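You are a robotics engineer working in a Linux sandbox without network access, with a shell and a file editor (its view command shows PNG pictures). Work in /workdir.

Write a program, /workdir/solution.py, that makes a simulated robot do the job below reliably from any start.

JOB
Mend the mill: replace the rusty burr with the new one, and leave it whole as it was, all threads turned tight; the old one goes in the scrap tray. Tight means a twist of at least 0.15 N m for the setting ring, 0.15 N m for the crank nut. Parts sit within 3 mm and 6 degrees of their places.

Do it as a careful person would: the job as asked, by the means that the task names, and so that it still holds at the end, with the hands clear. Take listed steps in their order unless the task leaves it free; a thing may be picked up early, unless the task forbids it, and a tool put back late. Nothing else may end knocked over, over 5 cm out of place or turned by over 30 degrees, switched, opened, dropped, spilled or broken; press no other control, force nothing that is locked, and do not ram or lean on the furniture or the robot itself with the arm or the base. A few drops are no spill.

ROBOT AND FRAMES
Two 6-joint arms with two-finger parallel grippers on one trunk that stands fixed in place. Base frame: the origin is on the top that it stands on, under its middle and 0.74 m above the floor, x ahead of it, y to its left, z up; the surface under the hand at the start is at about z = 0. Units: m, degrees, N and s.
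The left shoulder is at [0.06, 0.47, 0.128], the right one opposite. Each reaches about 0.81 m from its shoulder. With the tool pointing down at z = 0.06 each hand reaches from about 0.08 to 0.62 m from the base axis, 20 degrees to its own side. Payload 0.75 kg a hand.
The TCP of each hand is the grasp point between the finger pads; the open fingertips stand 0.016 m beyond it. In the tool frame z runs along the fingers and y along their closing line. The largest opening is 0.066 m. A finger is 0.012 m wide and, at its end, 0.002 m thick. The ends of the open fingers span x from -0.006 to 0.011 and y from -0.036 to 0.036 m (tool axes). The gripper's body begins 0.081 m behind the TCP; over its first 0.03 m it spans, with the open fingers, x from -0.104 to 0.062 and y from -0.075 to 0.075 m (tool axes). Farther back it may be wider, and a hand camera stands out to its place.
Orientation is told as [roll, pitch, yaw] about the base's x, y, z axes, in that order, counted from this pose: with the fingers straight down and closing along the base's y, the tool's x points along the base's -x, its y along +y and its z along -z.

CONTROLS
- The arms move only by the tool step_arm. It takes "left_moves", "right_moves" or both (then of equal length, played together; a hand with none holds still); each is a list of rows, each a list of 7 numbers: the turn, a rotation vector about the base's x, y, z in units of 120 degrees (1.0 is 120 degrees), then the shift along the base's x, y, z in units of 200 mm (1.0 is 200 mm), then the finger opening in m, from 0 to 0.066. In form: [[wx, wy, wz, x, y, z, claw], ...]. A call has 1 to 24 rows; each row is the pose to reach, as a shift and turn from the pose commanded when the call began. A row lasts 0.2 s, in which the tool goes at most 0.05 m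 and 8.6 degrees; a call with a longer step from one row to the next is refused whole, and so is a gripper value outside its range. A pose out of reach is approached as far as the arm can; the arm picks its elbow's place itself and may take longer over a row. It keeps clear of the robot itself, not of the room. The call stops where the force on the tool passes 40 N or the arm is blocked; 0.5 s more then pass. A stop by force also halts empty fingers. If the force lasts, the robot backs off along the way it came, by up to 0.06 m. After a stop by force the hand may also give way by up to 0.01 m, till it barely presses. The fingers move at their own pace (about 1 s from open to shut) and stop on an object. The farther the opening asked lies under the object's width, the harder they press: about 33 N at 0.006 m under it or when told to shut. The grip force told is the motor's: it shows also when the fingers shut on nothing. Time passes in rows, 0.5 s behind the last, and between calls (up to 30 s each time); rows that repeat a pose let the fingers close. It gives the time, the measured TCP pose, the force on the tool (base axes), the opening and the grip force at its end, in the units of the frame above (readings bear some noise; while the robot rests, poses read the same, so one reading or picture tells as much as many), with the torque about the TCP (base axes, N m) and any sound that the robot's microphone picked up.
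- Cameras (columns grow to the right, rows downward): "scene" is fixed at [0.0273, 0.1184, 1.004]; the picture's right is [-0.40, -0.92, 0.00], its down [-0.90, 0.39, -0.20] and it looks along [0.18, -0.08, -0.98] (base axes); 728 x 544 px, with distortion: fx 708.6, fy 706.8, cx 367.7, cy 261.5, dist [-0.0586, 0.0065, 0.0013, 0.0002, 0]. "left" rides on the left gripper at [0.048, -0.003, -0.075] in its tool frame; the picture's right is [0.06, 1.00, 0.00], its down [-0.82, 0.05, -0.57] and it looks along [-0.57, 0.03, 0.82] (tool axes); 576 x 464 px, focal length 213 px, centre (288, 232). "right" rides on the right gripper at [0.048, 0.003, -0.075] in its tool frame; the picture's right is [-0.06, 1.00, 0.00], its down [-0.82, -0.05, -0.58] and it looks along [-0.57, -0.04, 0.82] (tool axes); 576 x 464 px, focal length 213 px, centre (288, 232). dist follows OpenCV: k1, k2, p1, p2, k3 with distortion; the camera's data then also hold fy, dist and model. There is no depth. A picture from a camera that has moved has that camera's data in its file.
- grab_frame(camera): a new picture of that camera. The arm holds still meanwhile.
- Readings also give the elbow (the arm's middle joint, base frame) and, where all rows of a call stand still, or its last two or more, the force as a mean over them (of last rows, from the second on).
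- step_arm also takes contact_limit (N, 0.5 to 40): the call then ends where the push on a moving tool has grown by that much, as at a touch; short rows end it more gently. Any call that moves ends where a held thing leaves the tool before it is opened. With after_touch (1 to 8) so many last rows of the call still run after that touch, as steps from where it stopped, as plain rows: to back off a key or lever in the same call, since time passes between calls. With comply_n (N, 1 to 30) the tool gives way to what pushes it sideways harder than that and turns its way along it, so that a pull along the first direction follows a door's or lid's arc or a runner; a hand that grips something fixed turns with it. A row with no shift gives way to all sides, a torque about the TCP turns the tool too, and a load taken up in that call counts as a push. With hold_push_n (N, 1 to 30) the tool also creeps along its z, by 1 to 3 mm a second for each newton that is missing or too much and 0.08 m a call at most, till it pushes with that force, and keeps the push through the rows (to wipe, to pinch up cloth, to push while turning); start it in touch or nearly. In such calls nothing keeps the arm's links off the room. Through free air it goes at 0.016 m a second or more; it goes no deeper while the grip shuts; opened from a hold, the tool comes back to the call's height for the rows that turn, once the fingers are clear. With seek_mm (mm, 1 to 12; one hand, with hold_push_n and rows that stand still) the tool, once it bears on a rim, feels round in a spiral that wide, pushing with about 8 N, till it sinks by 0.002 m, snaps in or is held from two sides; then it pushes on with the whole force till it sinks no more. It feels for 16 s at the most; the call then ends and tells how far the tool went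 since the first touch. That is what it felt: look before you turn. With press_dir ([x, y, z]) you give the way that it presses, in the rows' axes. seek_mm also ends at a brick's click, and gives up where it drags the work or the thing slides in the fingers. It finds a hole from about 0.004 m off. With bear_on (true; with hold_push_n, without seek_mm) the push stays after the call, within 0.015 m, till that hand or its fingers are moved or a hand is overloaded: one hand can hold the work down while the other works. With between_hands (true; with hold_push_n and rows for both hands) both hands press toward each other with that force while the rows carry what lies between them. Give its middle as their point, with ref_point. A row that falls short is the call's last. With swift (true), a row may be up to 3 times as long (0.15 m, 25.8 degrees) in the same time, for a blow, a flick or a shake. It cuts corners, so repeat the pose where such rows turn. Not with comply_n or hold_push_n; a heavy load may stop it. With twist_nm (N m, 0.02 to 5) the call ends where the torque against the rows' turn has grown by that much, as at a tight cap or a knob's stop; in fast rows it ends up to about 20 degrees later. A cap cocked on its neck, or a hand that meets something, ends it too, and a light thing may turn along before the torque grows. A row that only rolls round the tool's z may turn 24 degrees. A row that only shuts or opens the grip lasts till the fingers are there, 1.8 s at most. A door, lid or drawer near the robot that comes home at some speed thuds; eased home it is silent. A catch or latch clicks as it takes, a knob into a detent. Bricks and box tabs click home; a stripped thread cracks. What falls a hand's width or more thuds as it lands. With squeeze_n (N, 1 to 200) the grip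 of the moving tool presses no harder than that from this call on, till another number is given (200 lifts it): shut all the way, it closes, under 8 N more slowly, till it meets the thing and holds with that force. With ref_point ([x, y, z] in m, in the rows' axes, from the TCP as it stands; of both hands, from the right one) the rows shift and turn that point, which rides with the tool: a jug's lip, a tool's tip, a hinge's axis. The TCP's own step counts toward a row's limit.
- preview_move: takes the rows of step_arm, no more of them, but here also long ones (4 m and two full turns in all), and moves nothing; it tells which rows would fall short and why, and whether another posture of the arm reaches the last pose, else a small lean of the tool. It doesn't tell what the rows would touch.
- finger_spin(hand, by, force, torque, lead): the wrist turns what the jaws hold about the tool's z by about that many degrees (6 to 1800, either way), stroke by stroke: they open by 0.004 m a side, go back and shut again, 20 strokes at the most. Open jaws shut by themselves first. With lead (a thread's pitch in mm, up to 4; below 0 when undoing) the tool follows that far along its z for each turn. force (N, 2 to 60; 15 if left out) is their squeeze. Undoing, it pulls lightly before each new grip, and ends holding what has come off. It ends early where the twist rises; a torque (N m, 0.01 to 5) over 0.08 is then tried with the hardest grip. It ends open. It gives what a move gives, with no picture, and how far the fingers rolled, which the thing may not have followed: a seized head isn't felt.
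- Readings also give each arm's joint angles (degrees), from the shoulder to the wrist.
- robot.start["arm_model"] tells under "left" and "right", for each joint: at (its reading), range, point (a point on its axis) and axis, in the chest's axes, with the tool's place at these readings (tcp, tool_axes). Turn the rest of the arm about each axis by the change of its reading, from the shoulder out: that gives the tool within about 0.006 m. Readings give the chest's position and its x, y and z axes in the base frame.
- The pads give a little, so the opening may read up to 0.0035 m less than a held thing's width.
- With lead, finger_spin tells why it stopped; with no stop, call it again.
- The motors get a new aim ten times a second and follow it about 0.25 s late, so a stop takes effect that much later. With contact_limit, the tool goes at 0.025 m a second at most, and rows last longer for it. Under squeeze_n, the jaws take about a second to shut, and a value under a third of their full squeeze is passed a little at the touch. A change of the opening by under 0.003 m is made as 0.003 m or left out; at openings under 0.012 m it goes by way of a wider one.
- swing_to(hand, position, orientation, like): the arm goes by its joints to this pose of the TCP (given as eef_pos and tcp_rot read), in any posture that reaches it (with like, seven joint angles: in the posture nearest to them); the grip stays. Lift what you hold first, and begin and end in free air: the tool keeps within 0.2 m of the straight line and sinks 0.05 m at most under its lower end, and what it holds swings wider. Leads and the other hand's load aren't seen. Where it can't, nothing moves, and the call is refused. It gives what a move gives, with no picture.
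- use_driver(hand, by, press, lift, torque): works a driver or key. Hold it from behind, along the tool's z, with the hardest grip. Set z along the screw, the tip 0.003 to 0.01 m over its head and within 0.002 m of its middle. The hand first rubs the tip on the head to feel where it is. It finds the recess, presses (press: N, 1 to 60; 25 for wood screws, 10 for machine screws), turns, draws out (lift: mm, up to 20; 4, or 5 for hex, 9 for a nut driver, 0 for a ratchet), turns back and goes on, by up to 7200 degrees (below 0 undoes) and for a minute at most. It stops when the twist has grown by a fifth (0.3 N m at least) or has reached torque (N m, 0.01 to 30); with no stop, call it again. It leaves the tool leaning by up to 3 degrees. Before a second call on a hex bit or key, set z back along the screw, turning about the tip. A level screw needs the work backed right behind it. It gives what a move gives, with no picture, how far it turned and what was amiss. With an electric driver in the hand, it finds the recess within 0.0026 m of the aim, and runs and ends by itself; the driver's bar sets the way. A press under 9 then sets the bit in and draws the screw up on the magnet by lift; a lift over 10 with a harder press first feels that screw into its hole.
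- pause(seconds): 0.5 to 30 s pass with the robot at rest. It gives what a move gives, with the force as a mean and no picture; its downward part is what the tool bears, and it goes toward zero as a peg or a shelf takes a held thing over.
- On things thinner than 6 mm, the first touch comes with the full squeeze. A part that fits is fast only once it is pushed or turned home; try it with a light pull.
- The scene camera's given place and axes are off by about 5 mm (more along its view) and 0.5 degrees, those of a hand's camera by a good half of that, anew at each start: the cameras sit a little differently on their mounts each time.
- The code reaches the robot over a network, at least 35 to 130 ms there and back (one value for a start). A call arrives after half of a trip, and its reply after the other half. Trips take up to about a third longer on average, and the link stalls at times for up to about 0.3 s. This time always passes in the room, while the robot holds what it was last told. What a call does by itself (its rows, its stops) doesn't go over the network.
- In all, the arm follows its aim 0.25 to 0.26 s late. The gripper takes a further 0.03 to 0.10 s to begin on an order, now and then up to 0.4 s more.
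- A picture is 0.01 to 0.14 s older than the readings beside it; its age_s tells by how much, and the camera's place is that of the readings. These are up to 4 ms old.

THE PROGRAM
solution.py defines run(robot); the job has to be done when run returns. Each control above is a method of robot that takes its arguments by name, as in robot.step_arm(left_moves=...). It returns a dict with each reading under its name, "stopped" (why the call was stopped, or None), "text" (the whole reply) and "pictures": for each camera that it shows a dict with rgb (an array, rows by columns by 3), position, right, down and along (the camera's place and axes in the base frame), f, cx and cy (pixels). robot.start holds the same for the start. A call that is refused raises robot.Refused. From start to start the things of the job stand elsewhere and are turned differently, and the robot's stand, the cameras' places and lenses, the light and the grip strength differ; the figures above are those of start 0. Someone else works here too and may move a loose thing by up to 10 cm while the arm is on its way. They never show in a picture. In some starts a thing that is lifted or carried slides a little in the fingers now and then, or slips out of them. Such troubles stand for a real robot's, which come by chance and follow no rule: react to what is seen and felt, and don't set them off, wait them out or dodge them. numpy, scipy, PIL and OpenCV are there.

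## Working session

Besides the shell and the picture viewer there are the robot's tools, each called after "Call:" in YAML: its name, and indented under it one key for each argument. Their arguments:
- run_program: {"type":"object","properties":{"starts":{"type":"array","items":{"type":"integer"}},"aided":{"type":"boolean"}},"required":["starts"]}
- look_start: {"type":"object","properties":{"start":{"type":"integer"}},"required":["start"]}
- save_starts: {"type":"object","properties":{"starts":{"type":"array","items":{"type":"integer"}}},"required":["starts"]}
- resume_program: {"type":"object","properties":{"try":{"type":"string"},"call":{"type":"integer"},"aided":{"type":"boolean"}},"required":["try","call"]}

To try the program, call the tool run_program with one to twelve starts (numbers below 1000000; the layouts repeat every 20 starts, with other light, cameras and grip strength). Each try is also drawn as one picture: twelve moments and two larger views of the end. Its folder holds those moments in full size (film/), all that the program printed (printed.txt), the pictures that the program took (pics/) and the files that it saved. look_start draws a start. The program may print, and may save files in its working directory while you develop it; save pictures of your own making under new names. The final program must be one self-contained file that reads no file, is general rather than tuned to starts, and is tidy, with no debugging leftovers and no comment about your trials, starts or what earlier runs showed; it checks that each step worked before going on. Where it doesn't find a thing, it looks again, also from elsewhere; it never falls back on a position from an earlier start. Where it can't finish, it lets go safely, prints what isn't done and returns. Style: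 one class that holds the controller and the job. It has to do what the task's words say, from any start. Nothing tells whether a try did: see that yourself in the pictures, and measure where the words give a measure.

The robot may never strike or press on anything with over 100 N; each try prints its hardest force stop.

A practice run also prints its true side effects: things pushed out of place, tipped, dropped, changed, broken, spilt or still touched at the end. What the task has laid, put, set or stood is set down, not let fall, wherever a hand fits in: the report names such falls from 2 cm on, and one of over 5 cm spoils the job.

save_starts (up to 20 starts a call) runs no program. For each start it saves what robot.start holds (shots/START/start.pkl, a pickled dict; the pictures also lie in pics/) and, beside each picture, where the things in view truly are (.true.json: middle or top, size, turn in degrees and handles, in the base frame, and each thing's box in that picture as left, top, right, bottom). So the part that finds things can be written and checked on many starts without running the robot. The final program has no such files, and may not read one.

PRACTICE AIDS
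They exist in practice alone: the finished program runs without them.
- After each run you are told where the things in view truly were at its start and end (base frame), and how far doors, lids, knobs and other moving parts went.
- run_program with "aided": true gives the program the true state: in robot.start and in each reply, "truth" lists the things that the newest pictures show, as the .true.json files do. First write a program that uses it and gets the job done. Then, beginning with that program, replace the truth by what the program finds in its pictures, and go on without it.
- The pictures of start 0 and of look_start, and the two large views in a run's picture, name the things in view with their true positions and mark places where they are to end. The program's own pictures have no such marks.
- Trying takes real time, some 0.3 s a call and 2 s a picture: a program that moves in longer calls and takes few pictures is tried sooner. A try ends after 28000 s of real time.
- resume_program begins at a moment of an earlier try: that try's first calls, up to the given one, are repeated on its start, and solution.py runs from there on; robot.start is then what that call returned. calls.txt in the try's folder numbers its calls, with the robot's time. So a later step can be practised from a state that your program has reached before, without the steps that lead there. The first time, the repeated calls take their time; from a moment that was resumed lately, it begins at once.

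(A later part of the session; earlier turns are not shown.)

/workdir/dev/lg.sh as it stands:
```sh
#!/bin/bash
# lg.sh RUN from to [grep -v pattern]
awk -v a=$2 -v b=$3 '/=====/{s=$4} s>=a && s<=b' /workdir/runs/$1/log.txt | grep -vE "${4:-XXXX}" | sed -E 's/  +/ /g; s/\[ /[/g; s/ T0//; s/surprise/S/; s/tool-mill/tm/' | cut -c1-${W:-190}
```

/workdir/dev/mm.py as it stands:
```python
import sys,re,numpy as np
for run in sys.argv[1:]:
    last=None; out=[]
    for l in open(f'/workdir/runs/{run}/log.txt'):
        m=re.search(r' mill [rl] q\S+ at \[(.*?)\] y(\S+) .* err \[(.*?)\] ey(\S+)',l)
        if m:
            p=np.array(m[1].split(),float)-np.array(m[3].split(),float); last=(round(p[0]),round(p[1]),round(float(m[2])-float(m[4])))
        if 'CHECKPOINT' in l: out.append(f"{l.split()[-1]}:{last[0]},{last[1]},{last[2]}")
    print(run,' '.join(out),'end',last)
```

Call:
run_program:
  starts: [110,130,150,102,104,118,105,117]
  aided: true

```text
start 110: the program ran to its end; ended at 1616 s after 1235 calls; force stops 0; side effects: none; picture: runs/039_start110/film.png
truly, at the start (base frame, m): spice mill box middle [0.373, -0.006, 0.08], turned 110.0 degrees; new burr middle [0.322, -0.179, 0.029], turned -177.0 degrees; mill crank middle [0.359, 0.033, 0.157], turned 110.0 degrees; setting ring middle [0.373, -0.006, 0.132], turned 110.0 degrees; crank nut middle [0.373, -0.006, 0.161], turned 110.0 degrees; rusty burr middle [0.373, -0.006, 0.091], turned 110.0 degrees; scrap tray top [0.346, 0.182, 0.004], turned 126.0 degrees; scrap tray middle [0.346, 0.182, 0.012], turned 126.0 degrees; mill parts board middle [0.366, -0.291, 0.009], turned 77.0 degrees
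truly, at the end (base frame, m): spice mill box middle [0.373, -0.005, 0.08], turned 111.0 degrees; new burr middle [0.373, -0.005, 0.091], turned -170.0 degrees; mill crank middle [0.36, 0.035, 0.157], turned 108.0 degrees; setting ring middle [0.373, -0.005, 0.132], turned 99.0 degrees; crank nut middle [0.373, -0.005, 0.161], turned -42.0 degrees; rusty burr middle [0.347, 0.18, 0.025], turned 121.0 degrees; scrap tray top [0.346, 0.182, 0.004], turned 126.0 degrees; mill parts board middle [0.366, -0.29, 0.009], turned 77.0 degrees; water bottle middle [0.35, -0.76, 0.167], turned -90.0 degrees; scrap tray middle [0.346, 0.182, 0.012], turned 126.0 degrees
recover at call 323
recover at call 555
recover at call 628
recover at call 1189

start 130: the program ran to its end; ended at 1611 s after 1283 calls; force stops 0; side effects: none; picture: runs/039_start130/film.png
truly, at the start (base frame, m): spice mill box middle [0.373, -0.006, 0.08], turned 110.0 degrees; new burr middle [0.322, -0.179, 0.029], turned -177.0 degrees; mill crank middle [0.359, 0.033, 0.157], turned 110.0 degrees; setting ring middle [0.373, -0.006, 0.132], turned 110.0 degrees; crank nut middle [0.373, -0.006, 0.161], turned 110.0 degrees; rusty burr middle [0.373, -0.006, 0.091], turned 110.0 degrees; scrap tray top [0.346, 0.182, 0.004], turned 126.0 degrees; scrap tray middle [0.346, 0.182, 0.012], turned 126.0 degrees; mill parts board middle [0.366, -0.291, 0.009], turned 77.0 degrees
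truly, at the end (base frame, m): spice mill box middle [0.368, -0.005, 0.08], turned 115.0 degrees; new burr middle [0.368, -0.004, 0.091], turned -169.0 degrees; mill crank middle [0.351, 0.033, 0.157], turned 114.0 degrees; setting ring middle [0.368, -0.005, 0.132], turned 118.0 degrees; crank nut middle [0.368, -0.005, 0.161], turned -31.0 degrees; rusty burr middle [0.348, 0.179, 0.025], turned 126.0 degrees; scrap tray top [0.346, 0.182, 0.004], turned 126.0 degrees; water bottle middle [0.35, -0.76, 0.167], turned -90.0 degrees; mill parts board middle [0.366, -0.291, 0.009], turned 77.0 degrees; scrap tray middle [0.346, 0.182, 0.012], turned 126.0 degrees
recover at call 323

start 150: the program ran to its end; ended at 1327 s after 1097 calls; force stops 0; side effects: none; picture: runs/039_start150/film.png
truly, at the start (base frame, m): spice mill box middle [0.373, -0.006, 0.08], turned 110.0 degrees; new burr middle [0.322, -0.179, 0.029], turned -177.0 degrees; mill crank middle [0.359, 0.033, 0.157], turned 110.0 degrees; setting ring middle [0.373, -0.006, 0.132], turned 110.0 degrees; crank nut middle [0.373, -0.006, 0.161], turned 110.0 degrees; rusty burr middle [0.373, -0.006, 0.091], turned 110.0 degrees; scrap tray top [0.346, 0.182, 0.004], turned 126.0 degrees; scrap tray middle [0.346, 0.182, 0.012], turned 126.0 degrees; mill parts board middle [0.366, -0.291, 0.009], turned 77.0 degrees
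truly, at the end (base frame, m): spice mill box middle [0.372, -0.006, 0.08], turned 113.0 degrees; new burr middle [0.372, -0.005, 0.091], turned -169.0 degrees; mill crank middle [0.353, 0.032, 0.157], turned 116.0 degrees; setting ring middle [0.372, -0.006, 0.132], turned 111.0 degrees; crank nut middle [0.372, -0.006, 0.161], turned -38.0 degrees; rusty burr middle [0.347, 0.18, 0.025], turned 121.0 degrees; scrap tray top [0.346, 0.182, 0.004], turned 126.0 degrees; water bottle middle [0.35, -0.76, 0.167], turned -90.0 degrees; mill parts board middle [0.366, -0.291, 0.009], turned 77.0 degrees; scrap tray middle [0.346, 0.182, 0.012], turned 126.0 degrees
recover at call 183

start 102: the program ran to its end; ended at 1378 s after 1149 calls; force stops 0; side effects: none; picture: runs/039_start102/film.png
truly, at the start (base frame, m): spice mill box middle [0.34, 0.001, 0.08], turned 111.0 degrees; new burr middle [0.268, -0.258, 0.029], turned 140.0 degrees; mill crank middle [0.326, 0.041, 0.157], turned 111.0 degrees; setting ring middle [0.34, 0.001, 0.132], turned 111.0 degrees; crank nut middle [0.34, 0.001, 0.161], turned 111.0 degrees; rusty burr middle [0.34, 0.001, 0.091], turned 111.0 degrees; scrap tray top [0.314, 0.158, 0.004], turned 89.0 degrees; scrap tray middle [0.314, 0.158, 0.012], turned 89.0 degrees; mill parts board middle [0.294, -0.275, 0.009], turned 84.0 degrees
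truly, at the end (base frame, m): spice mill box middle [0.331, 0.001, 0.08], turned 120.0 degrees; new burr middle [0.331, 0.001, 0.091], turned 155.0 degrees; mill crank middle [0.309, 0.037, 0.157], turned 121.0 degrees; setting ring middle [0.331, 0.001, 0.132], turned -130.0 degrees; crank nut middle [0.331, 0.001, 0.161], turned -17.0 degrees; rusty burr middle [0.314, 0.156, 0.025], turned 129.0 degrees; scrap tray top [0.314, 0.158, 0.004], turned 89.0 degrees; mill parts board middle [0.294, -0.275, 0.009], turned 84.0 degrees; water bottle middle [0.25, -0.76, 0.167], turned -90.0 degrees; scrap tray middle [0.314, 0.158, 0.012], turned 89.0 degrees
recover at call 175
recover at call 317

start 104: the program ran to its end; ended at 1262 s after 1020 calls; force stops 0; side effects: none; picture: runs/039_start104/film.png
truly, at the start (base frame, m): spice mill box middle [0.341, -0.011, 0.08], turned 88.0 degrees; new burr middle [0.334, -0.295, 0.029], turned 15.0 degrees; mill spring middle [0.341, -0.011, 0.12], turned 88.0 degrees; mill crank middle [0.343, 0.031, 0.157], turned 88.0 degrees; setting ring middle [0.341, -0.011, 0.132], turned 88.0 degrees; crank nut middle [0.341, -0.011, 0.161], turned 88.0 degrees; rusty burr middle [0.341, -0.011, 0.091], turned 88.0 degrees; scrap tray top [0.272, 0.171, 0.004], turned 114.0 degrees; scrap tray middle [0.272, 0.171, 0.012], turned 114.0 degrees; mill parts board middle [0.294, -0.296, 0.009], turned 55.0 degrees
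truly, at the end (base frame, m): spice mill box middle [0.341, -0.011, 0.08], turned 87.0 degrees; new burr middle [0.342, -0.01, 0.091], turned 41.0 degrees; mill crank middle [0.343, 0.031, 0.157], turned 88.0 degrees; setting ring middle [0.341, -0.011, 0.132], turned 110.0 degrees; crank nut middle [0.341, -0.011, 0.161], turned -60.0 degrees; rusty burr middle [0.275, 0.166, 0.025], turned 92.0 degrees; scrap tray top [0.272, 0.171, 0.004], turned 114.0 degrees; mill parts board middle [0.295, -0.296, 0.009], turned 55.0 degrees; water bottle middle [0.25, -0.76, 0.167], turned -90.0 degrees; scrap tray middle [0.272, 0.171, 0.012], turned 114.0 degrees

start 118: the program ran to its end; ended at 1267 s after 997 calls; force stops 0; side effects: none; picture: runs/039_start118/film.png
truly, at the start (base frame, m): spice mill box middle [0.305, 0.003, 0.08], turned 120.0 degrees; new burr middle [0.279, -0.264, 0.029], turned -10.0 degrees; mill crank middle [0.284, 0.04, 0.157], turned 120.0 degrees; setting ring middle [0.305, 0.003, 0.132], turned 120.0 degrees; crank nut middle [0.305, 0.003, 0.161], turned 120.0 degrees; rusty burr middle [0.305, 0.003, 0.091], turned 120.0 degrees; scrap tray top [0.317, 0.186, 0.004], turned 105.0 degrees; scrap tray middle [0.317, 0.186, 0.012], turned 105.0 degrees; mill parts board middle [0.297, -0.297, 0.009], turned 84.0 degrees
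truly, at the end (base frame, m): spice mill box middle [0.303, 0.004, 0.08], turned 122.0 degrees; new burr middle [0.303, 0.005, 0.091], turned 9.0 degrees; mill crank middle [0.281, 0.04, 0.157], turned 121.0 degrees; setting ring middle [0.303, 0.004, 0.132], turned 125.0 degrees; crank nut middle [0.303, 0.004, 0.161], turned 5.0 degrees; rusty burr middle [0.317, 0.183, 0.025], turned 137.0 degrees; scrap tray top [0.317, 0.186, 0.004], turned 105.0 degrees; mill parts board middle [0.298, -0.293, 0.009], turned 84.0 degrees; water bottle middle [0.25, -0.76, 0.167], turned -90.0 degrees; scrap tray middle [0.317, 0.186, 0.012], turned 105.0 degrees

start 105: the program ran to its end; ended at 1243 s after 991 calls; force stops 0; side effects: none; picture: runs/039_start105/film.png
truly, at the start (base frame, m): spice mill box middle [0.252, 0.02, 0.08], turned 71.0 degrees; new burr middle [0.307, -0.28, 0.029], turned -79.0 degrees; mill crank middle [0.266, 0.06, 0.157], turned 71.0 degrees; setting ring middle [0.252, 0.02, 0.132], turned 71.0 degrees; crank nut middle [0.252, 0.02, 0.161], turned 71.0 degrees; rusty burr middle [0.252, 0.02, 0.091], turned 71.0 degrees; scrap tray top [0.321, 0.179, 0.004], turned 80.0 degrees; scrap tray middle [0.321, 0.179, 0.012], turned 80.0 degrees; mill parts board middle [0.306, -0.312, 0.009], turned 114.0 degrees
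truly, at the end (base frame, m): spice mill box middle [0.252, 0.02, 0.08], turned 71.0 degrees; new burr middle [0.252, 0.02, 0.091], turned -48.0 degrees; mill spring middle [0.252, 0.02, 0.12], turned 66.0 degrees; mill crank middle [0.266, 0.06, 0.157], turned 71.0 degrees; setting ring middle [0.252, 0.02, 0.132], turned 82.0 degrees; crank nut middle [0.252, 0.02, 0.161], turned -32.0 degrees; rusty burr middle [0.321, 0.179, 0.025], turned 89.0 degrees; scrap tray top [0.321, 0.179, 0.004], turned 80.0 degrees; mill parts board middle [0.306, -0.312, 0.009], turned 114.0 degrees; water bottle middle [0.25, -0.76, 0.167], turned -90.0 degrees; scrap tray middle [0.321, 0.179, 0.012], turned 80.0 degrees

start 117: the program ran to its end; ended at 754 s after 587 calls; force stops 0; side effects: none; picture: runs/039_start117/film.png
truly, at the start (base frame, m): spice mill box middle [0.22, 0.013, 0.08], turned 60.0 degrees; new burr middle [0.187, -0.145, 0.025], turned -165.0 degrees; mill crank middle [0.242, 0.049, 0.157], turned 60.0 degrees; setting ring middle [0.22, 0.013, 0.132], turned 60.0 degrees; crank nut middle [0.22, 0.013, 0.161], turned 60.0 degrees; rusty burr middle [0.22, 0.013, 0.091], turned 60.0 degrees; scrap tray top [0.217, 0.193, 0.004], turned 105.0 degrees; scrap tray middle [0.217, 0.193, 0.012], turned 105.0 degrees; mill parts board middle [0.266, -0.244, 0.009], turned 121.0 degrees
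truly, at the end (base frame, m): spice mill box middle [0.214, 0.01, 0.08], turned 65.0 degrees; new burr middle [0.187, -0.145, 0.025], turned -164.0 degrees; mill spring middle [0.287, -0.161, 0.016], turned 51.0 degrees; mill crank middle [0.277, -0.307, 0.028], turned 62.0 degrees; setting ring middle [0.174, -0.206, 0.013], turned 67.0 degrees; crank nut middle [0.36, -0.28, 0.02], turned -91.0 degrees; rusty burr middle [0.217, 0.192, 0.025], turned 76.0 degrees; scrap tray top [0.217, 0.193, 0.004], turned 105.0 degrees; mill parts board middle [0.266, -0.244, 0.009], turned 121.0 degrees; scrap tray middle [0.217, 0.193, 0.012], turned 105.0 degrees
recover at call 473
recover at call 502
recover at call 520
recover at call 550
recover at call 579
FAILED
```

```bash
cd /workdir; grep -H -B4 "Trouble" runs/039_*/log.txt | sed -E 's/  +/ /g; s/\[ /[/g; s/runs.039_start//; s/.log.txt//' | cut -c1-220; python3 dev/mm.py $(cd runs; ls -d 039_*)
```

```text
102- 171 228.6 settle 1 [-0.1 0.1 -4.6] -> [-0.0 0.3 -4.1] rot 0.5
102- 172 228.6 mill r q0.94 at [337.7 4.8 -0.2] y111.5 t0.0 err [-2.3 3.8 -0.2] ey0.5 T0 surprise 0.4
102- 172 228.6 held nut r q0.89 at [335.7 4.2 166.5] y-141.1 t1.7 err [-2.3 4.2 1.5] rel [-0.0 0.3 1.5] T3 change [2.2 0.1 0.6 0.1 -0.4 -0.1]
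102- !! 175 step_arm stopped in row 8 (right hand): the held thing left the tool; the commanded pose is now the measured one ["right joints allow a turn about the tool's z of: [170.0, -170.0]", 'heard: thud', 'stopped in
102:Trouble: the right arm stopped: stopped in row 8 (right hand): the held thing left the tool; the commanded pose is now the measured one
--
102- 309 408.4 turn tool-mill [-0.2 -1.0 151.1] roll 1 F [1.6, 2.2, 0.8] Tz -0.05 w 0.029 g 8.9 turned 1118.5
102- 310 409.7 turn tool-mill [0.3 -1.3 151.0] roll 41 F [-1.2, -1.2, -1.2] Tz -0.04 w 0.029 g 9.3 turned 1158.5
102- 311 410.9 turn tool-mill [0.5 -1.3 151.1] roll 52 F [0.8, 1.4, 0.9] Tz -0.02 w 0.029 g 9.2 turned 1170.0
102- !! 317 step_arm stopped in row 1 (right hand): the held thing left the tool; the commanded pose is now the measured one ["right joints allow a turn about the tool's z of: [220.0, -120.0]", 'stopped in row 1 (right h
102:Trouble: the right arm stopped: stopped in row 1 (right hand): the held thing left the tool; the commanded pose is now the measured one
--
110- 308 406.9 settle 8 [0.2 1.8 6.0] -> [1.2 1.6 6.7] rot 0.6
110- 309 408.2 grip tool-mill [0.9 1.5 149.8] roll -157 F [2.7, 4.4, 0.7] Tz -0.02 w 0.029 g 31.9 goal 143.0 back 2.28 down -6.69
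110- 314 412.4 mill r q0.75 at [380.2 -8.1 -0.2] y110.5 t0.0 err [6.2 -2.1 -0.2] ey-0.5 T0 surprise 0.5
110- 322 421.5 settle 8 [0.5 1.1 7.7] -> [1.1 1.6 8.1] rot 0.7
110:Trouble: the ring is not between the fingers
--
110- 544 714.5 inspected new burr r q0.71 at [326.3 -179.3 9.1] y0.3 t0.0 err [3.3 -0.3 1.1] rel [0.1 0.4 1.1] T0
110- 548 720.5 settle 2 [1.2 0.9 1.7] -> [0.7 0.5 0.3] rot 0.1
110- 553 726.6 settle 4 [1.1 1.2 1.6] -> [0.2 0.1 0.3] rot 0.0
110- !! 555 step_arm stopped in row 4 (right hand): the held thing left the tool; the commanded pose is now the measured one ["right joints allow a turn about the tool's z of: [170.0, -170.0]", 'stopped in row 4 (right h
110:Trouble: the right arm stopped: stopped in row 4 (right hand): the held thing left the tool; the commanded pose is now the measured one
--
110- 616 811.0 board r q0.90 at [371.1 -291.6 0.1] y77.6 t0.1 err [5.1 -0.6 0.1] ey0.6 T0 surprise 1.48
110- 616 811.0 inspected spring r q0.62 at [384.7 -232.2 7.9] y66.0 t0.0 err [3.7 -0.2 -0.1] rel [0.3 0.9 -0.1] T0
110- 622 818.3 settle 4 [1.3 1.0 1.5] -> [0.8 0.6 0.8] rot 0.2
110- 627 824.4 settle 4 [1.7 1.4 2.5] -> [0.2 0.2 0.5] rot 0.2
110:Trouble: the spring is not between the fingers
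--
110-1186 1552.3 turn tool-mill [-6.5 -3.7 168.1] roll -24 F [-3.8, -5.8, 8.0] Tz 0.1 w 0.021 g 32.5 turned -42.0
110-1187 1553.5 turn tool-mill [-7.3 -3.0 168.2] roll -30 F [-3.8, -5.6, 7.4] Tz 0.06 w 0.0203 g 32.2 turned -48.0
110-1188 1554.5 turn tool-mill [-8.9 -2.4 168.3] roll -36 F [-10.5, -11.7, 3.7] Tz 0.06 w 0.0192 g 32.4 turned -54.0
110- !! 1189 step_arm stopped in row 2 (right hand): the held thing left the tool; the commanded pose is now the measured one ["right joints allow a turn about the tool's z of: [130.0, -210.0]", 'stopped in row 2 (right 
110:Trouble: the right arm stopped: stopped in row 2 (right hand): the held thing left the tool; the commanded pose is now the measured one
--
117- 451 569.7 inspect new burr r q0.04 at [152.9 -430.8 3.6] y-1.3 t2.3 err [-34.1 -285.8 4.6] rel [-43.6 -288.9 4.6] T17
117- 455 575.6 board s q0.88 at [273.6 -239.8 -7.5] y121.1 t0.2 err [7.6 4.2 -7.5] ey0.1 T0
117- 455 575.6 mill s q0.93 at [221.5 14.4 -9.1] y64.6 t0.1 err [7.5 4.4 -9.1] ey-0.4 T0
117- 455 575.6 tray s q0.94 at [222.6 198.4 -28.1] y104.9 t0.5 err [5.6 5.4 -28.1] rel [-3.8 2.3 -28.1] T0
117:Trouble: the new burr is not to be seen
--
117- 480 609.8 inspect new burr r q0.03 at [153.0 -432.4 -2.0] y-1.4 t1.9 err [-34.0 -287.4 -1.0] rel [-43.4 -290.5 -1.0] T17
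117- 484 615.6 board s q0.88 at [273.6 -239.8 -7.5] y121.2 t0.2 err [7.6 4.2 -7.5] ey0.2 T0
117- 484 615.6 mill s q0.93 at [221.5 14.4 -9.1] y64.6 t0.1 err [7.5 4.4 -9.1] ey-0.4 T0
117- 484 615.6 tray s q0.92 at [222.6 198.4 -28.0] y104.9 t0.5 err [5.6 5.4 -28.0] rel [-3.8 2.2 -28.0] T0
117:Trouble: the new burr is not to be seen
--
117- 513 655.5 mill s q0.93 at [221.5 14.4 -9.0] y64.6 t0.1 err [7.5 4.4 -9.0] ey-0.4 T0
117- 513 655.5 tray s q0.83 at [222.5 198.1 -26.8] y105.1 t0.5 err [5.5 5.1 -26.8] rel [-3.9 2.0 -26.8] T0
117- 517 660.4 new burr s q0.24 at [80.7 -460.3 8.4] y-0.4 t0.4 err [-106.3 -315.3 9.4] rel [-115.7 -318.4 9.4] T17
117- !! 520 step_arm None ["right hand out of reach, approached as far as the arm can: row 14 (row 14: the arm would meet the robot's body; short by 0.02 m and 8.0 degrees)", "right joints allow a turn about the tool's z
117:Trouble: the right arm stopped: out of reach
--
117- 528 678.5 inspect new burr r q0.03 at [152.0 -430.6 -0.0] y0.3 t0.6 err [-35.0 -285.6 1.0] rel [-44.4 -288.7 1.0] T17
117- 532 684.3 board s q0.88 at [273.6 -239.8 -7.4] y121.2 t0.2 err [7.6 4.2 -7.4] ey0.2 T0
117- 532 684.3 mill s q0.93 at [221.5 14.4 -9.2] y64.6 t0.2 err [7.5 4.4 -9.2] ey-0.4 T0
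117- 532 684.3 tray s q0.93 at [222.6 198.4 -28.4] y104.8 t0.5 err [5.6 5.4 -28.4] rel [-3.8 2.3 -28.4] T0
117:Trouble: the new burr is not to be seen
--
117- 557 718.0 inspect new burr r q0.05 at [153.1 -432.2 -0.5] y0.9 t0.8 err [-33.9 -287.2 0.5] rel [-43.3 -290.3 0.5] T17
117- 561 723.8 board s q0.88 at [273.6 -239.8 -7.4] y121.2 t0.2 err [7.6 4.2 -7.4] ey0.2 T0
117- 561 723.8 mill s q0.94 at [221.5 14.4 -9.1] y64.6 t0.1 err [7.5 4.4 -9.1] ey-0.4 T0
117- 561 723.8 tray s q0.94 at [222.7 198.5 -28.5] y104.8 t0.5 err [5.7 5.5 -28.5] rel [-3.8 2.4 -28.5] T0
117:Trouble: the new burr is not to be seen
--
130- 309 411.6 turn tool-mill [-0.5 0.2 148.7] roll 160 F [-6.2, -7.8, -6.1] Tz -0.01 w 0.03 g 7.7 turned 949.1
130- 314 418.4 mill r q0.79 at [374.0 -4.5 -0.2] y113.8 t0.0 err [3.0 1.5 -0.2] ey0.8 T0 surprise 0.25
130- 322 427.0 settle 8 [1.1 0.6 2.5] -> [0.9 0.7 3.7] rot 0.5
130- !! 323 step_arm stopped in row 1 (right hand): the held thing left the tool; the commanded pose is now the measured one ["right joints allow a turn about the tool's z of: [10.0, -330.0]", 'stopped in row 1 (right ha
130:Trouble: the right arm stopped: stopped in row 1 (right hand): the held thing left the tool; the commanded pose is now the measured one
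--
150- 180 247.9 bare odd 0 of 295
150- 182 251.1 slide at [412.5 -379.9 21.4] y14.3 t0.1 tool-mill [35.6 -375.2 50.3] roll 3 F [3.9, 1.0, -2.1] Tz -0.02 w 0.023 g 21.8 off [36.0 -375.1] goal 20.2
150- 183 252.1 slide at [413.0 -380.3 21.5] y14.5 t0.1 tool-mill [36.1 -375.7 50.5] roll 3 F [3.9, 0.8, 0.2] Tz 0.01 w 0.023 g 21.8 off [36.6 -375.6] goal 18.4
150- 183 252.1 down nut at [413.0 -380.3 21.5] y14.5 t0.1
150:Trouble: something lies under the nut
039_start102 0:340,1,111 1:340,1,111 2:340,1,111 3:331,2,120 4:331,2,120 5:331,2,120 6:331,2,120 7:331,2,120 8:331,2,120 9:331,2,120 10:331,2,120 11:331,2,120 12:331,1,120 13:331,1,120 end (331, 1, 120)
039_start104 0:341,-11,88 1:341,-11,88 2:341,-11,88 3:341,-11,88 4:341,-11,88 5:341,-11,88 6:341,-11,88 7:341,-11,88 8:341,-11,88 9:341,-11,87 10:341,-11,87 11:341,-11,87 12:341,-11,87 13:341,-11,87 end (341, -11, 87)
039_start105 0:252,20,71 1:252,20,71 2:252,20,71 3:252,20,71 4:252,20,71 5:252,20,71 6:252,20,71 7:252,20,71 8:252,20,71 9:252,21,71 10:252,21,71 11:252,21,71 12:252,20,71 13:252,20,71 end (252, 20, 71)
039_start110 0:373,-6,110 1:373,-6,111 2:373,-6,111 3:373,-6,111 4:373,-6,111 5:373,-6,111 6:373,-6,111 7:373,-6,111 8:373,-6,111 9:373,-6,111 10:373,-6,111 11:373,-6,111 12:373,-5,111 13:373,-5,111 end (373, -5, 111)
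039_start117 0:220,13,60 1:220,12,60 2:220,12,60 3:214,10,65 4:214,10,65 5:214,10,65 end (214, 10, 65)
039_start118 0:305,3,120 1:305,3,120 2:305,3,120 3:302,4,122 4:302,4,122 5:302,4,122 6:302,4,122 7:302,4,122 8:302,4,122 9:303,4,122 10:303,4,122 11:303,4,122 12:303,4,122 13:303,4,122 end (303, 4, 122)
039_start130 0:373,-6,110 1:373,-6,112 2:373,-6,112 3:369,-5,115 4:369,-5,115 5:369,-5,115 6:369,-5,115 7:369,-5,115 8:369,-5,115 9:369,-5,115 10:369,-5,115 11:369,-5,115 12:368,-5,115 13:368,-5,115 end (368, -5, 115)
039_start150 0:373,-6,110 1:374,-6,112 2:374,-6,112 3:372,-6,113 4:372,-6,113 5:372,-6,113 6:372,-6,113 7:372,-6,113 8:372,-6,113 9:372,-6,113 10:372,-6,113 11:372,-6,113 12:372,-6,114 13:372,-6,113 end (372, -6, 113)
```

```bash
cd /workdir; W=170 dev/lg.sh 039_start117 0 0 " mill r| board r" ; W=170 dev/lg.sh 039_start117 6 6 | head -40; W=150 dev/lg.sh 039_start117 3 3 " mill r"
```

```text
 0 0.0 ===== 0 find the things
 3 3.3 board s q0.88 at [265.0 -251.3 -7.3] y121.1 t0.2 err [-1.0 -7.3 -7.3] ey0.1
 3 3.3 mill s q0.91 at [219.0 5.2 -8.4] y59.5 t0.2 err [-1.0 -7.8 -8.4] ey-0.5
 3 3.3 tray s q0.93 at [214.1 187.2 -28.4] y104.9 t0.5 err [-2.9 -5.8 -28.4] rel [-2.9 -5.8 -28.4]
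 26 46.4 cal [-0.87, -0.29, 0.53, 3.29, -2.55, 3.27, -0.0, -0.14, 0.86] [-1.6 1.8 -5.8] [-0.12, 0.05, 0.31] mill [227.4 16.4 59.7 273.5 -239.8 121.1]
 32 54.1 new burr r q0.22 at [152.4 -427.6 8.7] y-0.5 t0.2 err [-34.6 -282.6 9.7] rel [-42.0 -286.1 9.7] T17
 34 56.5 CHECKPOINT after 0
 448 564.5 ===== 6 put on the new burr
 451 569.7 board r q0.00 at [275.0 -241.3 0.0] y121.2 t0.0 err [9.0 2.7 0.0] ey0.2 S 0.0
 451 569.7 inspect new burr r q0.04 at [152.9 -430.8 3.6] y-1.3 t2.3 err [-34.1 -285.8 4.6] rel [-43.6 -288.9 4.6] T17
 455 575.6 board s q0.88 at [273.6 -239.8 -7.5] y121.1 t0.2 err [7.6 4.2 -7.5] ey0.1
 455 575.6 mill s q0.93 at [221.5 14.4 -9.1] y64.6 t0.1 err [7.5 4.4 -9.1] ey-0.4
 455 575.6 tray s q0.94 at [222.6 198.4 -28.1] y104.9 t0.5 err [5.6 5.4 -28.1] rel [-3.8 2.3 -28.1]
Trouble: the new burr is not to be seen
 473 599.6 RECOVER
 476 601.3 board s q0.88 at [273.6 -239.8 -7.5] y121.2 t0.2 err [7.6 4.2 -7.5] ey0.2
 476 601.3 mill s q0.94 at [221.5 14.4 -9.0] y64.6 t0.1 err [7.5 4.4 -9.0] ey-0.4
 476 601.3 tray s q0.94 at [222.6 198.4 -28.2] y104.9 t0.5 err [5.6 5.4 -28.2] rel [-3.8 2.3 -28.2]
 480 609.8 board r q0.00 at [275.0 -241.3 0.0] y121.2 t0.0 err [9.0 2.7 0.0] ey0.2 S 0.0
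 480 609.8 inspect new burr r q0.03 at [153.0 -432.4 -2.0] y-1.4 t1.9 err [-34.0 -287.4 -1.0] rel [-43.4 -290.5 -1.0] T17
 484 615.6 board s q0.88 at [273.6 -239.8 -7.5] y121.2 t0.2 err [7.6 4.2 -7.5] ey0.2
 484 615.6 mill s q0.93 at [221.5 14.4 -9.1] y64.6 t0.1 err [7.5 4.4 -9.1] ey-0.4
 484 615.6 tray s q0.92 at [222.6 198.4 -28.0] y104.9 t0.5 err [5.6 5.4 -28.0] rel [-3.8 2.2 -28.0]
Trouble: the new burr is not to be seen
 502 639.7 RECOVER
 505 641.4 board s q0.88 at [273.6 -239.8 -7.5] y121.2 t0.2 err [7.6 4.2 -7.5] ey0.2
 505 641.4 mill s q0.93 at [221.5 14.4 -9.0] y64.6 t0.1 err [7.5 4.4 -9.0] ey-0.4
 505 641.4 tray s q0.92 at [222.6 198.4 -28.0] y104.9 t0.5 err [5.6 5.4 -28.0] rel [-3.8 2.2 -28.0]
 509 649.7 board r q0.00 at [275.0 -241.3 0.0] y121.2 t0.0 err [9.0 2.7 0.0] ey0.2 S 0.0
 509 649.7 inspect new burr r q0.03 at [152.8 -434.5 0.7] y-0.5 t1.1 err [-34.2 -289.5 1.7] rel [-43.6 -292.6 1.7] T17
 513 655.5 board s q0.88 at [273.6 -239.8 -7.5] y121.2 t0.2 err [7.6 4.2 -7.5] ey0.2
 513 655.5 mill s q0.93 at [221.5 14.4 -9.0] y64.6 t0.1 err [7.5 4.4 -9.0] ey-0.4
 513 655.5 tray s q0.83 at [222.5 198.1 -26.8] y105.1 t0.5 err [5.5 5.1 -26.8] rel [-3.9 2.0 -26.8]
 517 660.4 new burr s q0.24 at [80.7 -460.3 8.4] y-0.4 t0.4 err [-106.3 -315.3 9.4] rel [-115.7 -318.4 9.4] T17
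 !! 520 step_arm None ["right hand out of reach, approached as far as the arm can: row 14 (row 14: the arm would meet the robot's body; short by 0.02 m and 8.0 degrees)",
Trouble: the right arm stopped: out of reach
 520 665.9 RECOVER
 524 670.4 board s q0.88 at [273.6 -239.8 -7.4] y121.1 t0.2 err [7.6 4.2 -7.4] ey0.1
 524 670.4 mill s q0.93 at [221.5 14.4 -9.0] y64.6 t0.1 err [7.5 4.4 -9.0] ey-0.4
 524 670.4 tray s q0.93 at [222.6 198.4 -28.3] y104.9 t0.5 err [5.6 5.4 -28.3] rel [-3.8 2.3 -28.3]
 528 678.5 board r q0.00 at [275.0 -241.3 0.0] y121.2 t0.0 err [9.0 2.7 0.0] ey0.2 S 0.0
 528 678.5 inspect new burr r q0.03 at [152.0 -430.6 -0.0] y0.3 t0.6 err [-35.0 -285.6 1.0] rel [-44.4 -288.7 1.0] T17
 532 684.3 board s q0.88 at [273.6 -239.8 -7.4] y121.2 t0.2 err [7.6 4.2 -7.4] ey0.2
 532 684.3 mill s q0.93 at [221.5 14.4 -9.2] y64.6 t0.2 err [7.5 4.4 -9.2] ey-0.4
 532 684.3 tray s q0.93 at [222.6 198.4 -28.4] y104.8 t0.5 err [5.6 5.4 -28.4] rel [-3.8 2.3 -28.4]
Trouble: the new burr is not to be seen
 550 707.6 RECOVER
 225 297.2 ===== 3 take off the ring
 242 320.3 settle 8 [-0.0 0.5 1.3] -> [-1.0 0.5 0.1] rot 0.3
 243 321.5 grip tm [0.7 -0.2 143.4] roll -157 F [-0.4, -3.3, -0.7] Tz 0.06 w 0.0293 g 33.7 goal 143.0 back -0.18 down -0.41
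 244 322.8 turn tm [-0.3 2.1 142.9] roll -142 F [0.5, 4.2, 7.4] Tz -0.27 w 0.0284 g 33.3 turned 15.0
 245 323.8 turn tm [-0.8 1.9 142.8] roll -127 F [0.1, 2.3, 5.2] Tz -0.08 w 0.0284 g 33.0 turned 30.0
 246 324.8 turn tm [-1.1 1.6 143.3] roll -112 F [-0.9, -3.4, 3.3] Tz -0.01 w 0.0284 g 33.1 turned 45.0
 247 325.8 turn tm [-1.5 1.1 143.3] roll -97 F [-1.7, -3.5, 1.6] Tz -0.04 w 0.0284 g 33.6 turned 60.0
 249 328.0 turn tm [-1.7 -0.5 143.0] roll -57 F [1.9, 1.7, 1.2] Tz -0.05 w 0.029 g 11.5 turned 100.0
 250 329.4 turn tm [-1.1 -2.0 143.3] roll -17 F [-0.3, -1.1, 0.9] Tz -0.01 w 0.029 g 11.4 turned 140.0
 251 330.8 turn tm [0.5 -2.4 143.6] roll 23 F [0.0, -0.4, -0.5] Tz -0.04 w 0.029 g 11.1 turned 180.0
 252 332.2 turn tm [1.7 -2.5 143.9] roll 63 F [1.7, 2.7, 0.2] Tz -0.03 w 0.029 g 11.5 turned 220.0
 253 333.7 turn tm [2.2 -1.9 144.5] roll 103 F [-1.2, -1.4, -0.5] Tz -0.05 w 0.029 g 10.8 turned 260.0
 254 335.1 turn tm [-0.5 -0.6 144.6] roll 143 F [-3.4, -5.0, -2.2] Tz -0.04 w 0.029 g 11.6 turned 300.0
 255 336.3 turn tm [-3.7 -0.5 144.6] roll 160 F [-3.1, -6.4, -4.1] Tz -0.02 w 0.029 g 11.5 turned 317.0
 263 346.3 settle 3 [5.6 2.2 4.2] -> [0.4 0.3 -0.2] rot 0.1
 264 348.1 grip tm [0.3 0.2 144.2] roll -157 F [0.4, 1.3, -0.4] Tz 0.01 w 0.0299 g 9.0 goal 144.3 back 0.18 down 0.13
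 265 349.6 turn tm [0.1 0.1 144.3] roll -117 F [1.0, 3.1, 0.7] Tz -0.03 w 0.0299 g 9.0 turned 357.0
 266 351.0 turn tm [-0.0 -0.1 144.5] roll -77 F [-0.6, -2.7, 0.3] Tz -0.04 w 0.0299 g 9.6 turned 397.0
 267 352.4 turn tm [-0.0 -0.3 144.9] roll -37 F [0.1, 0.2, 0.7] Tz -0.05 w 0.0299 g 9.1 turned 437.0
 268 353.8 turn tm [0.2 -0.4 145.0] roll 3 F [-1.2, -2.8, -0.2] Tz -0.03 w 0.0299 g 9.5 turned 477.0
 269 355.2 turn tm [0.2 -0.7 145.4] roll 43 F [-1.3, -5.3, -1.4] Tz 0.01 w 0.0299 g 9.5 turned 517.0
 270 356.6 turn tm [0.6 -0.3 145.6] roll 83 F [1.0, 1.0, 0.0] Tz -0.03 w 0.0299 g 8.9 turned 557.0
 271 358.0 turn tm [0.9 -0.2 145.7] roll 123 F [1.6, 3.6, -0.8] Tz -0.05 w 0.0299 g 8.8 turned 597.0
 272 359.4 turn tm [0.8 0.1 145.9] roll 160 F [-0.7, -0.8, 0.2] Tz 0.01 w 0.0299 g 9.4 turned 633.7
 285 374.5 settle 8 [0.4 0.4 4.4] -> [-0.3 -0.3 -1.0] rot 0.2
 286 376.5 grip tm [0.7 -0.7 146.4] roll -157 F [-0.9, -2.8, 0.1] Tz -0.03 w 0.029 g 9.3 goal 145.6 back -0.77 down -0.76
 287 377.9 turn tm [1.1 -0.6 146.5] roll -117 F [1.0, 2.9, 0.3] Tz -0.02 w 0.029 g 9.5 turned 673.7
 288 379.3 turn tm [1.2 -0.1 146.9] roll -77 F [1.1, 1.8, -0.5] Tz -0.01 w 0.029 g 9.4 turned 713.7
 289 380.8 turn tm [1.1 0.3 147.1] roll -37 F [0.8, 1.8, 0.1] Tz -0.03 w 0.029 g 9.1 turned 753.7
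 290 382.2 turn tm [0.8 0.3 147.4] roll 3 F [-0.8, -2.6, -1.1] Tz -0.01 w 0.029 g 9.6 turned 793.7
 291 383.6 turn tm [0.3 0.3 147.5] roll 43 F [-0.8, -2.4, -3.8] Tz -0.04 w 0.029 g 9.3 turned 833.7
 292 385.1 turn tm [0.1 0.2 147.3] roll 83 F [-1.9, -5.7, -6.6] Tz -0.03 w 0.029 g 9.8 turned 873.7
 293 386.5 turn tm [-0.0 -0.2 147.4] roll 123 F [0.3, -0.8, 0.0] Tz -0.07 w 0.029 g 9.0 turned 913.7
 294 387.9 turn tm [-0.1 -0.6 147.8] roll 160 F [-0.8, -4.5, 0.7] Tz -0.02 w 0.029 g 10.0 turned 950.3
 300 395.9 settle 1 [1.1 0.3 2.3] -> [0.3 0.3 1.3] rot 0.4
 301 397.7 grip tm [0.8 0.5 146.0] roll -157 F [2.0, 5.7, 0.4] Tz 0.02 w 0.0299 g 8.3 goal 147.0 back 0.55 down 0.97
 302 399.1 turn tm [0.5 0.5 146.2] roll -117 F [-0.8, -1.7, -0.2] Tz -0.03 w 0.0299 g 8.8 turned 990.3
 303 400.5 turn tm [0.4 0.3 146.4] roll -77 F [-0.3, -2.0, -0.7] Tz -0.02 w 0.0299 g 9.3 turned 1030.3
 304 401.9 turn tm [0.2 -0.1 146.5] roll -37 F [-2.1, -7.4, -0.2] Tz 0.04 w 0.0299 g 8.5 turned 1070.3
 305 403.3 turn tm [0.4 -0.3 146.7] roll 3 F [0.6, 0.0, -0.4] Tz 0.0 w 0.0299 g 8.7 turned 1110.3
 306 404.8 turn tm [0.6 -0.6 147.5] roll 43 F [-0.3, -0.1, -0.8] Tz -0.03 w 0.0299 g 7.9 turned 1150.3
 307 406.0 turn tm [0.8 -0.7 147.6] roll 63 F [0.6, 3.8, 0.7] Tz -0.03 w 0.0299 g 8.8 turned 1170.0
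 312 409.4 slide at [221.2 14.0 141.3] y130.9 t0.4 tm [0.3 -1.8 156.3] roll 63 F [-0.2, -0.3, -3.6] Tz -0.01 w 0.0296 g 22.7 off [-0.8 -0.7] goal 142.
 313 410.2 slide at [222.8 14.5 150.3] y130.9 t0.2 tm [1.8 -1.4 165.4] roll 63 F [-1.0, -3.6, -2.5] Tz 0.03 w 0.0296 g 22.2 off [0.9 -0.2] goal 149.6
 314 411.0 slide at [222.8 13.5 155.9] y130.9 t0.3 tm [1.7 -2.3 170.9] roll 63 F [-1.5, -5.8, -3.5] Tz -0.02 w 0.0296 g 22.6 off [0.8 -1.2] goal 156.4
 315 411.8 slide at [222.4 14.2 164.5] y130.9 t0.1 tm [1.4 -1.6 179.5] roll 63 F [-3.1, -7.9, -2.0] Tz -0.03 w 0.0296 g 22.5 off [0.4 -0.5] goal 163.2
 316 412.6 slide at [222.5 14.5 170.3] y130.9 t0.1 tm [1.5 -1.3 185.4] roll 63 F [-2.4, -8.6, -4.0] Tz -0.01 w 0.0296 g 22.3 off [0.5 -0.2] goal 170.0
 316 412.6 settle 0 [0.5 -0.1 0.3] -> [0.5 -0.1 0.3] rot 0.1
 317 412.6 held ring r q0.81 at [222.7 13.9 171.0] y130.4 t0.6 err [7.7 4.9 -0.0] rel [-0.6 -0.1 -0.0] change [-1.5 0.2 -0.2 0.0 0.5 -0.4]
 320 418.1 board r q0.85 at [274.6 -239.5 0.0] y121.1 t0.0 err [8.6 4.5 0.0] ey0.1 S 0.1
 320 418.1 held ring r q0.74 at [184.0 -199.1 76.8] y65.5 t0.2 err [8.0 4.9 0.8] rel [-0.3 -0.1 0.8] change [0.1 0.0 0.2 0.1 -0.3 0.2]
 320 418.1 bare odd 0 of 481
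 322 421.1 slide at [182.5 -201.4 21.2] y65.2 t0.2 tm [-39.7 -216.7 36.3] roll 3 F [0.2, 0.6, 1.6] Tz 0.0 w 0.0296 g 22.4 off [-39.8 -216.5] goal 19.6
 323 422.1 slide at [182.5 -201.2 18.4] y65.1 t0.2 tm [-39.7 -216.4 33.5] roll 3 F [-0.8, -0.1, 2.4] Tz -0.01 w 0.0296 g 22.4 off [-39.8 -216.2] goal 
 324 422.9 slide at [182.5 -200.9 16.2] y65.0 t0.1 tm [-39.7 -216.1 31.2] roll 3 F [0.0, 0.7, 1.9] Tz -0.03 w 0.0296 g 22.5 off [-39.8 -215.9] goal 15
 325 423.8 slide at [182.0 -201.3 13.8] y65.1 t0.2 tm [-40.3 -216.5 28.8] roll 3 F [1.8, -0.1, 1.6] Tz -0.02 w 0.0296 g 21.9 off [-40.4 -216.3] goal 1
 326 424.6 slide at [182.2 -201.1 12.1] y65.1 t0.2 tm [-40.0 -216.4 27.1] roll 3 F [-0.3, 0.7, 0.9] Tz -0.07 w 0.0296 g 22.3 off [-40.1 -216.1] goal 1
 327 425.4 slide at [181.9 -201.9 10.7] y65.1 t0.2 tm [-40.3 -217.1 25.7] roll 3 F [0.6, 0.8, 1.6] Tz -0.01 w 0.0296 g 22.4 off [-40.4 -216.9] goal 9.
 328 426.2 slide at [182.2 -201.6 8.3] y65.2 t0.2 tm [-40.1 -216.8 23.3] roll 3 F [0.4, 0.9, 1.9] Tz -0.06 w 0.0296 g 22.2 off [-40.2 -216.6] goal 7.8
 329 427.0 slide at [182.2 -201.6 8.2] y65.2 t0.2 tm [-40.1 -216.8 23.2] roll 3 F [0.2, -0.8, 8.4] Tz -0.03 w 0.0296 g 22.6 off [-40.2 -216.6] goal 5.
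 330 427.8 slide at [182.2 -201.5 8.2] y65.3 t0.2 tm [-40.1 -216.7 23.2] roll 3 F [-2.8, -2.4, 15.6] Tz 0.0 w 0.0296 g 22.5 off [-40.1 -216.5] goal 3.
 330 427.8 down ring at [182.2 -201.5 8.2] y65.3 t0.2
 334 430.9 there ring score 0.55
 335 431.8 CHECKPOINT after 3
```

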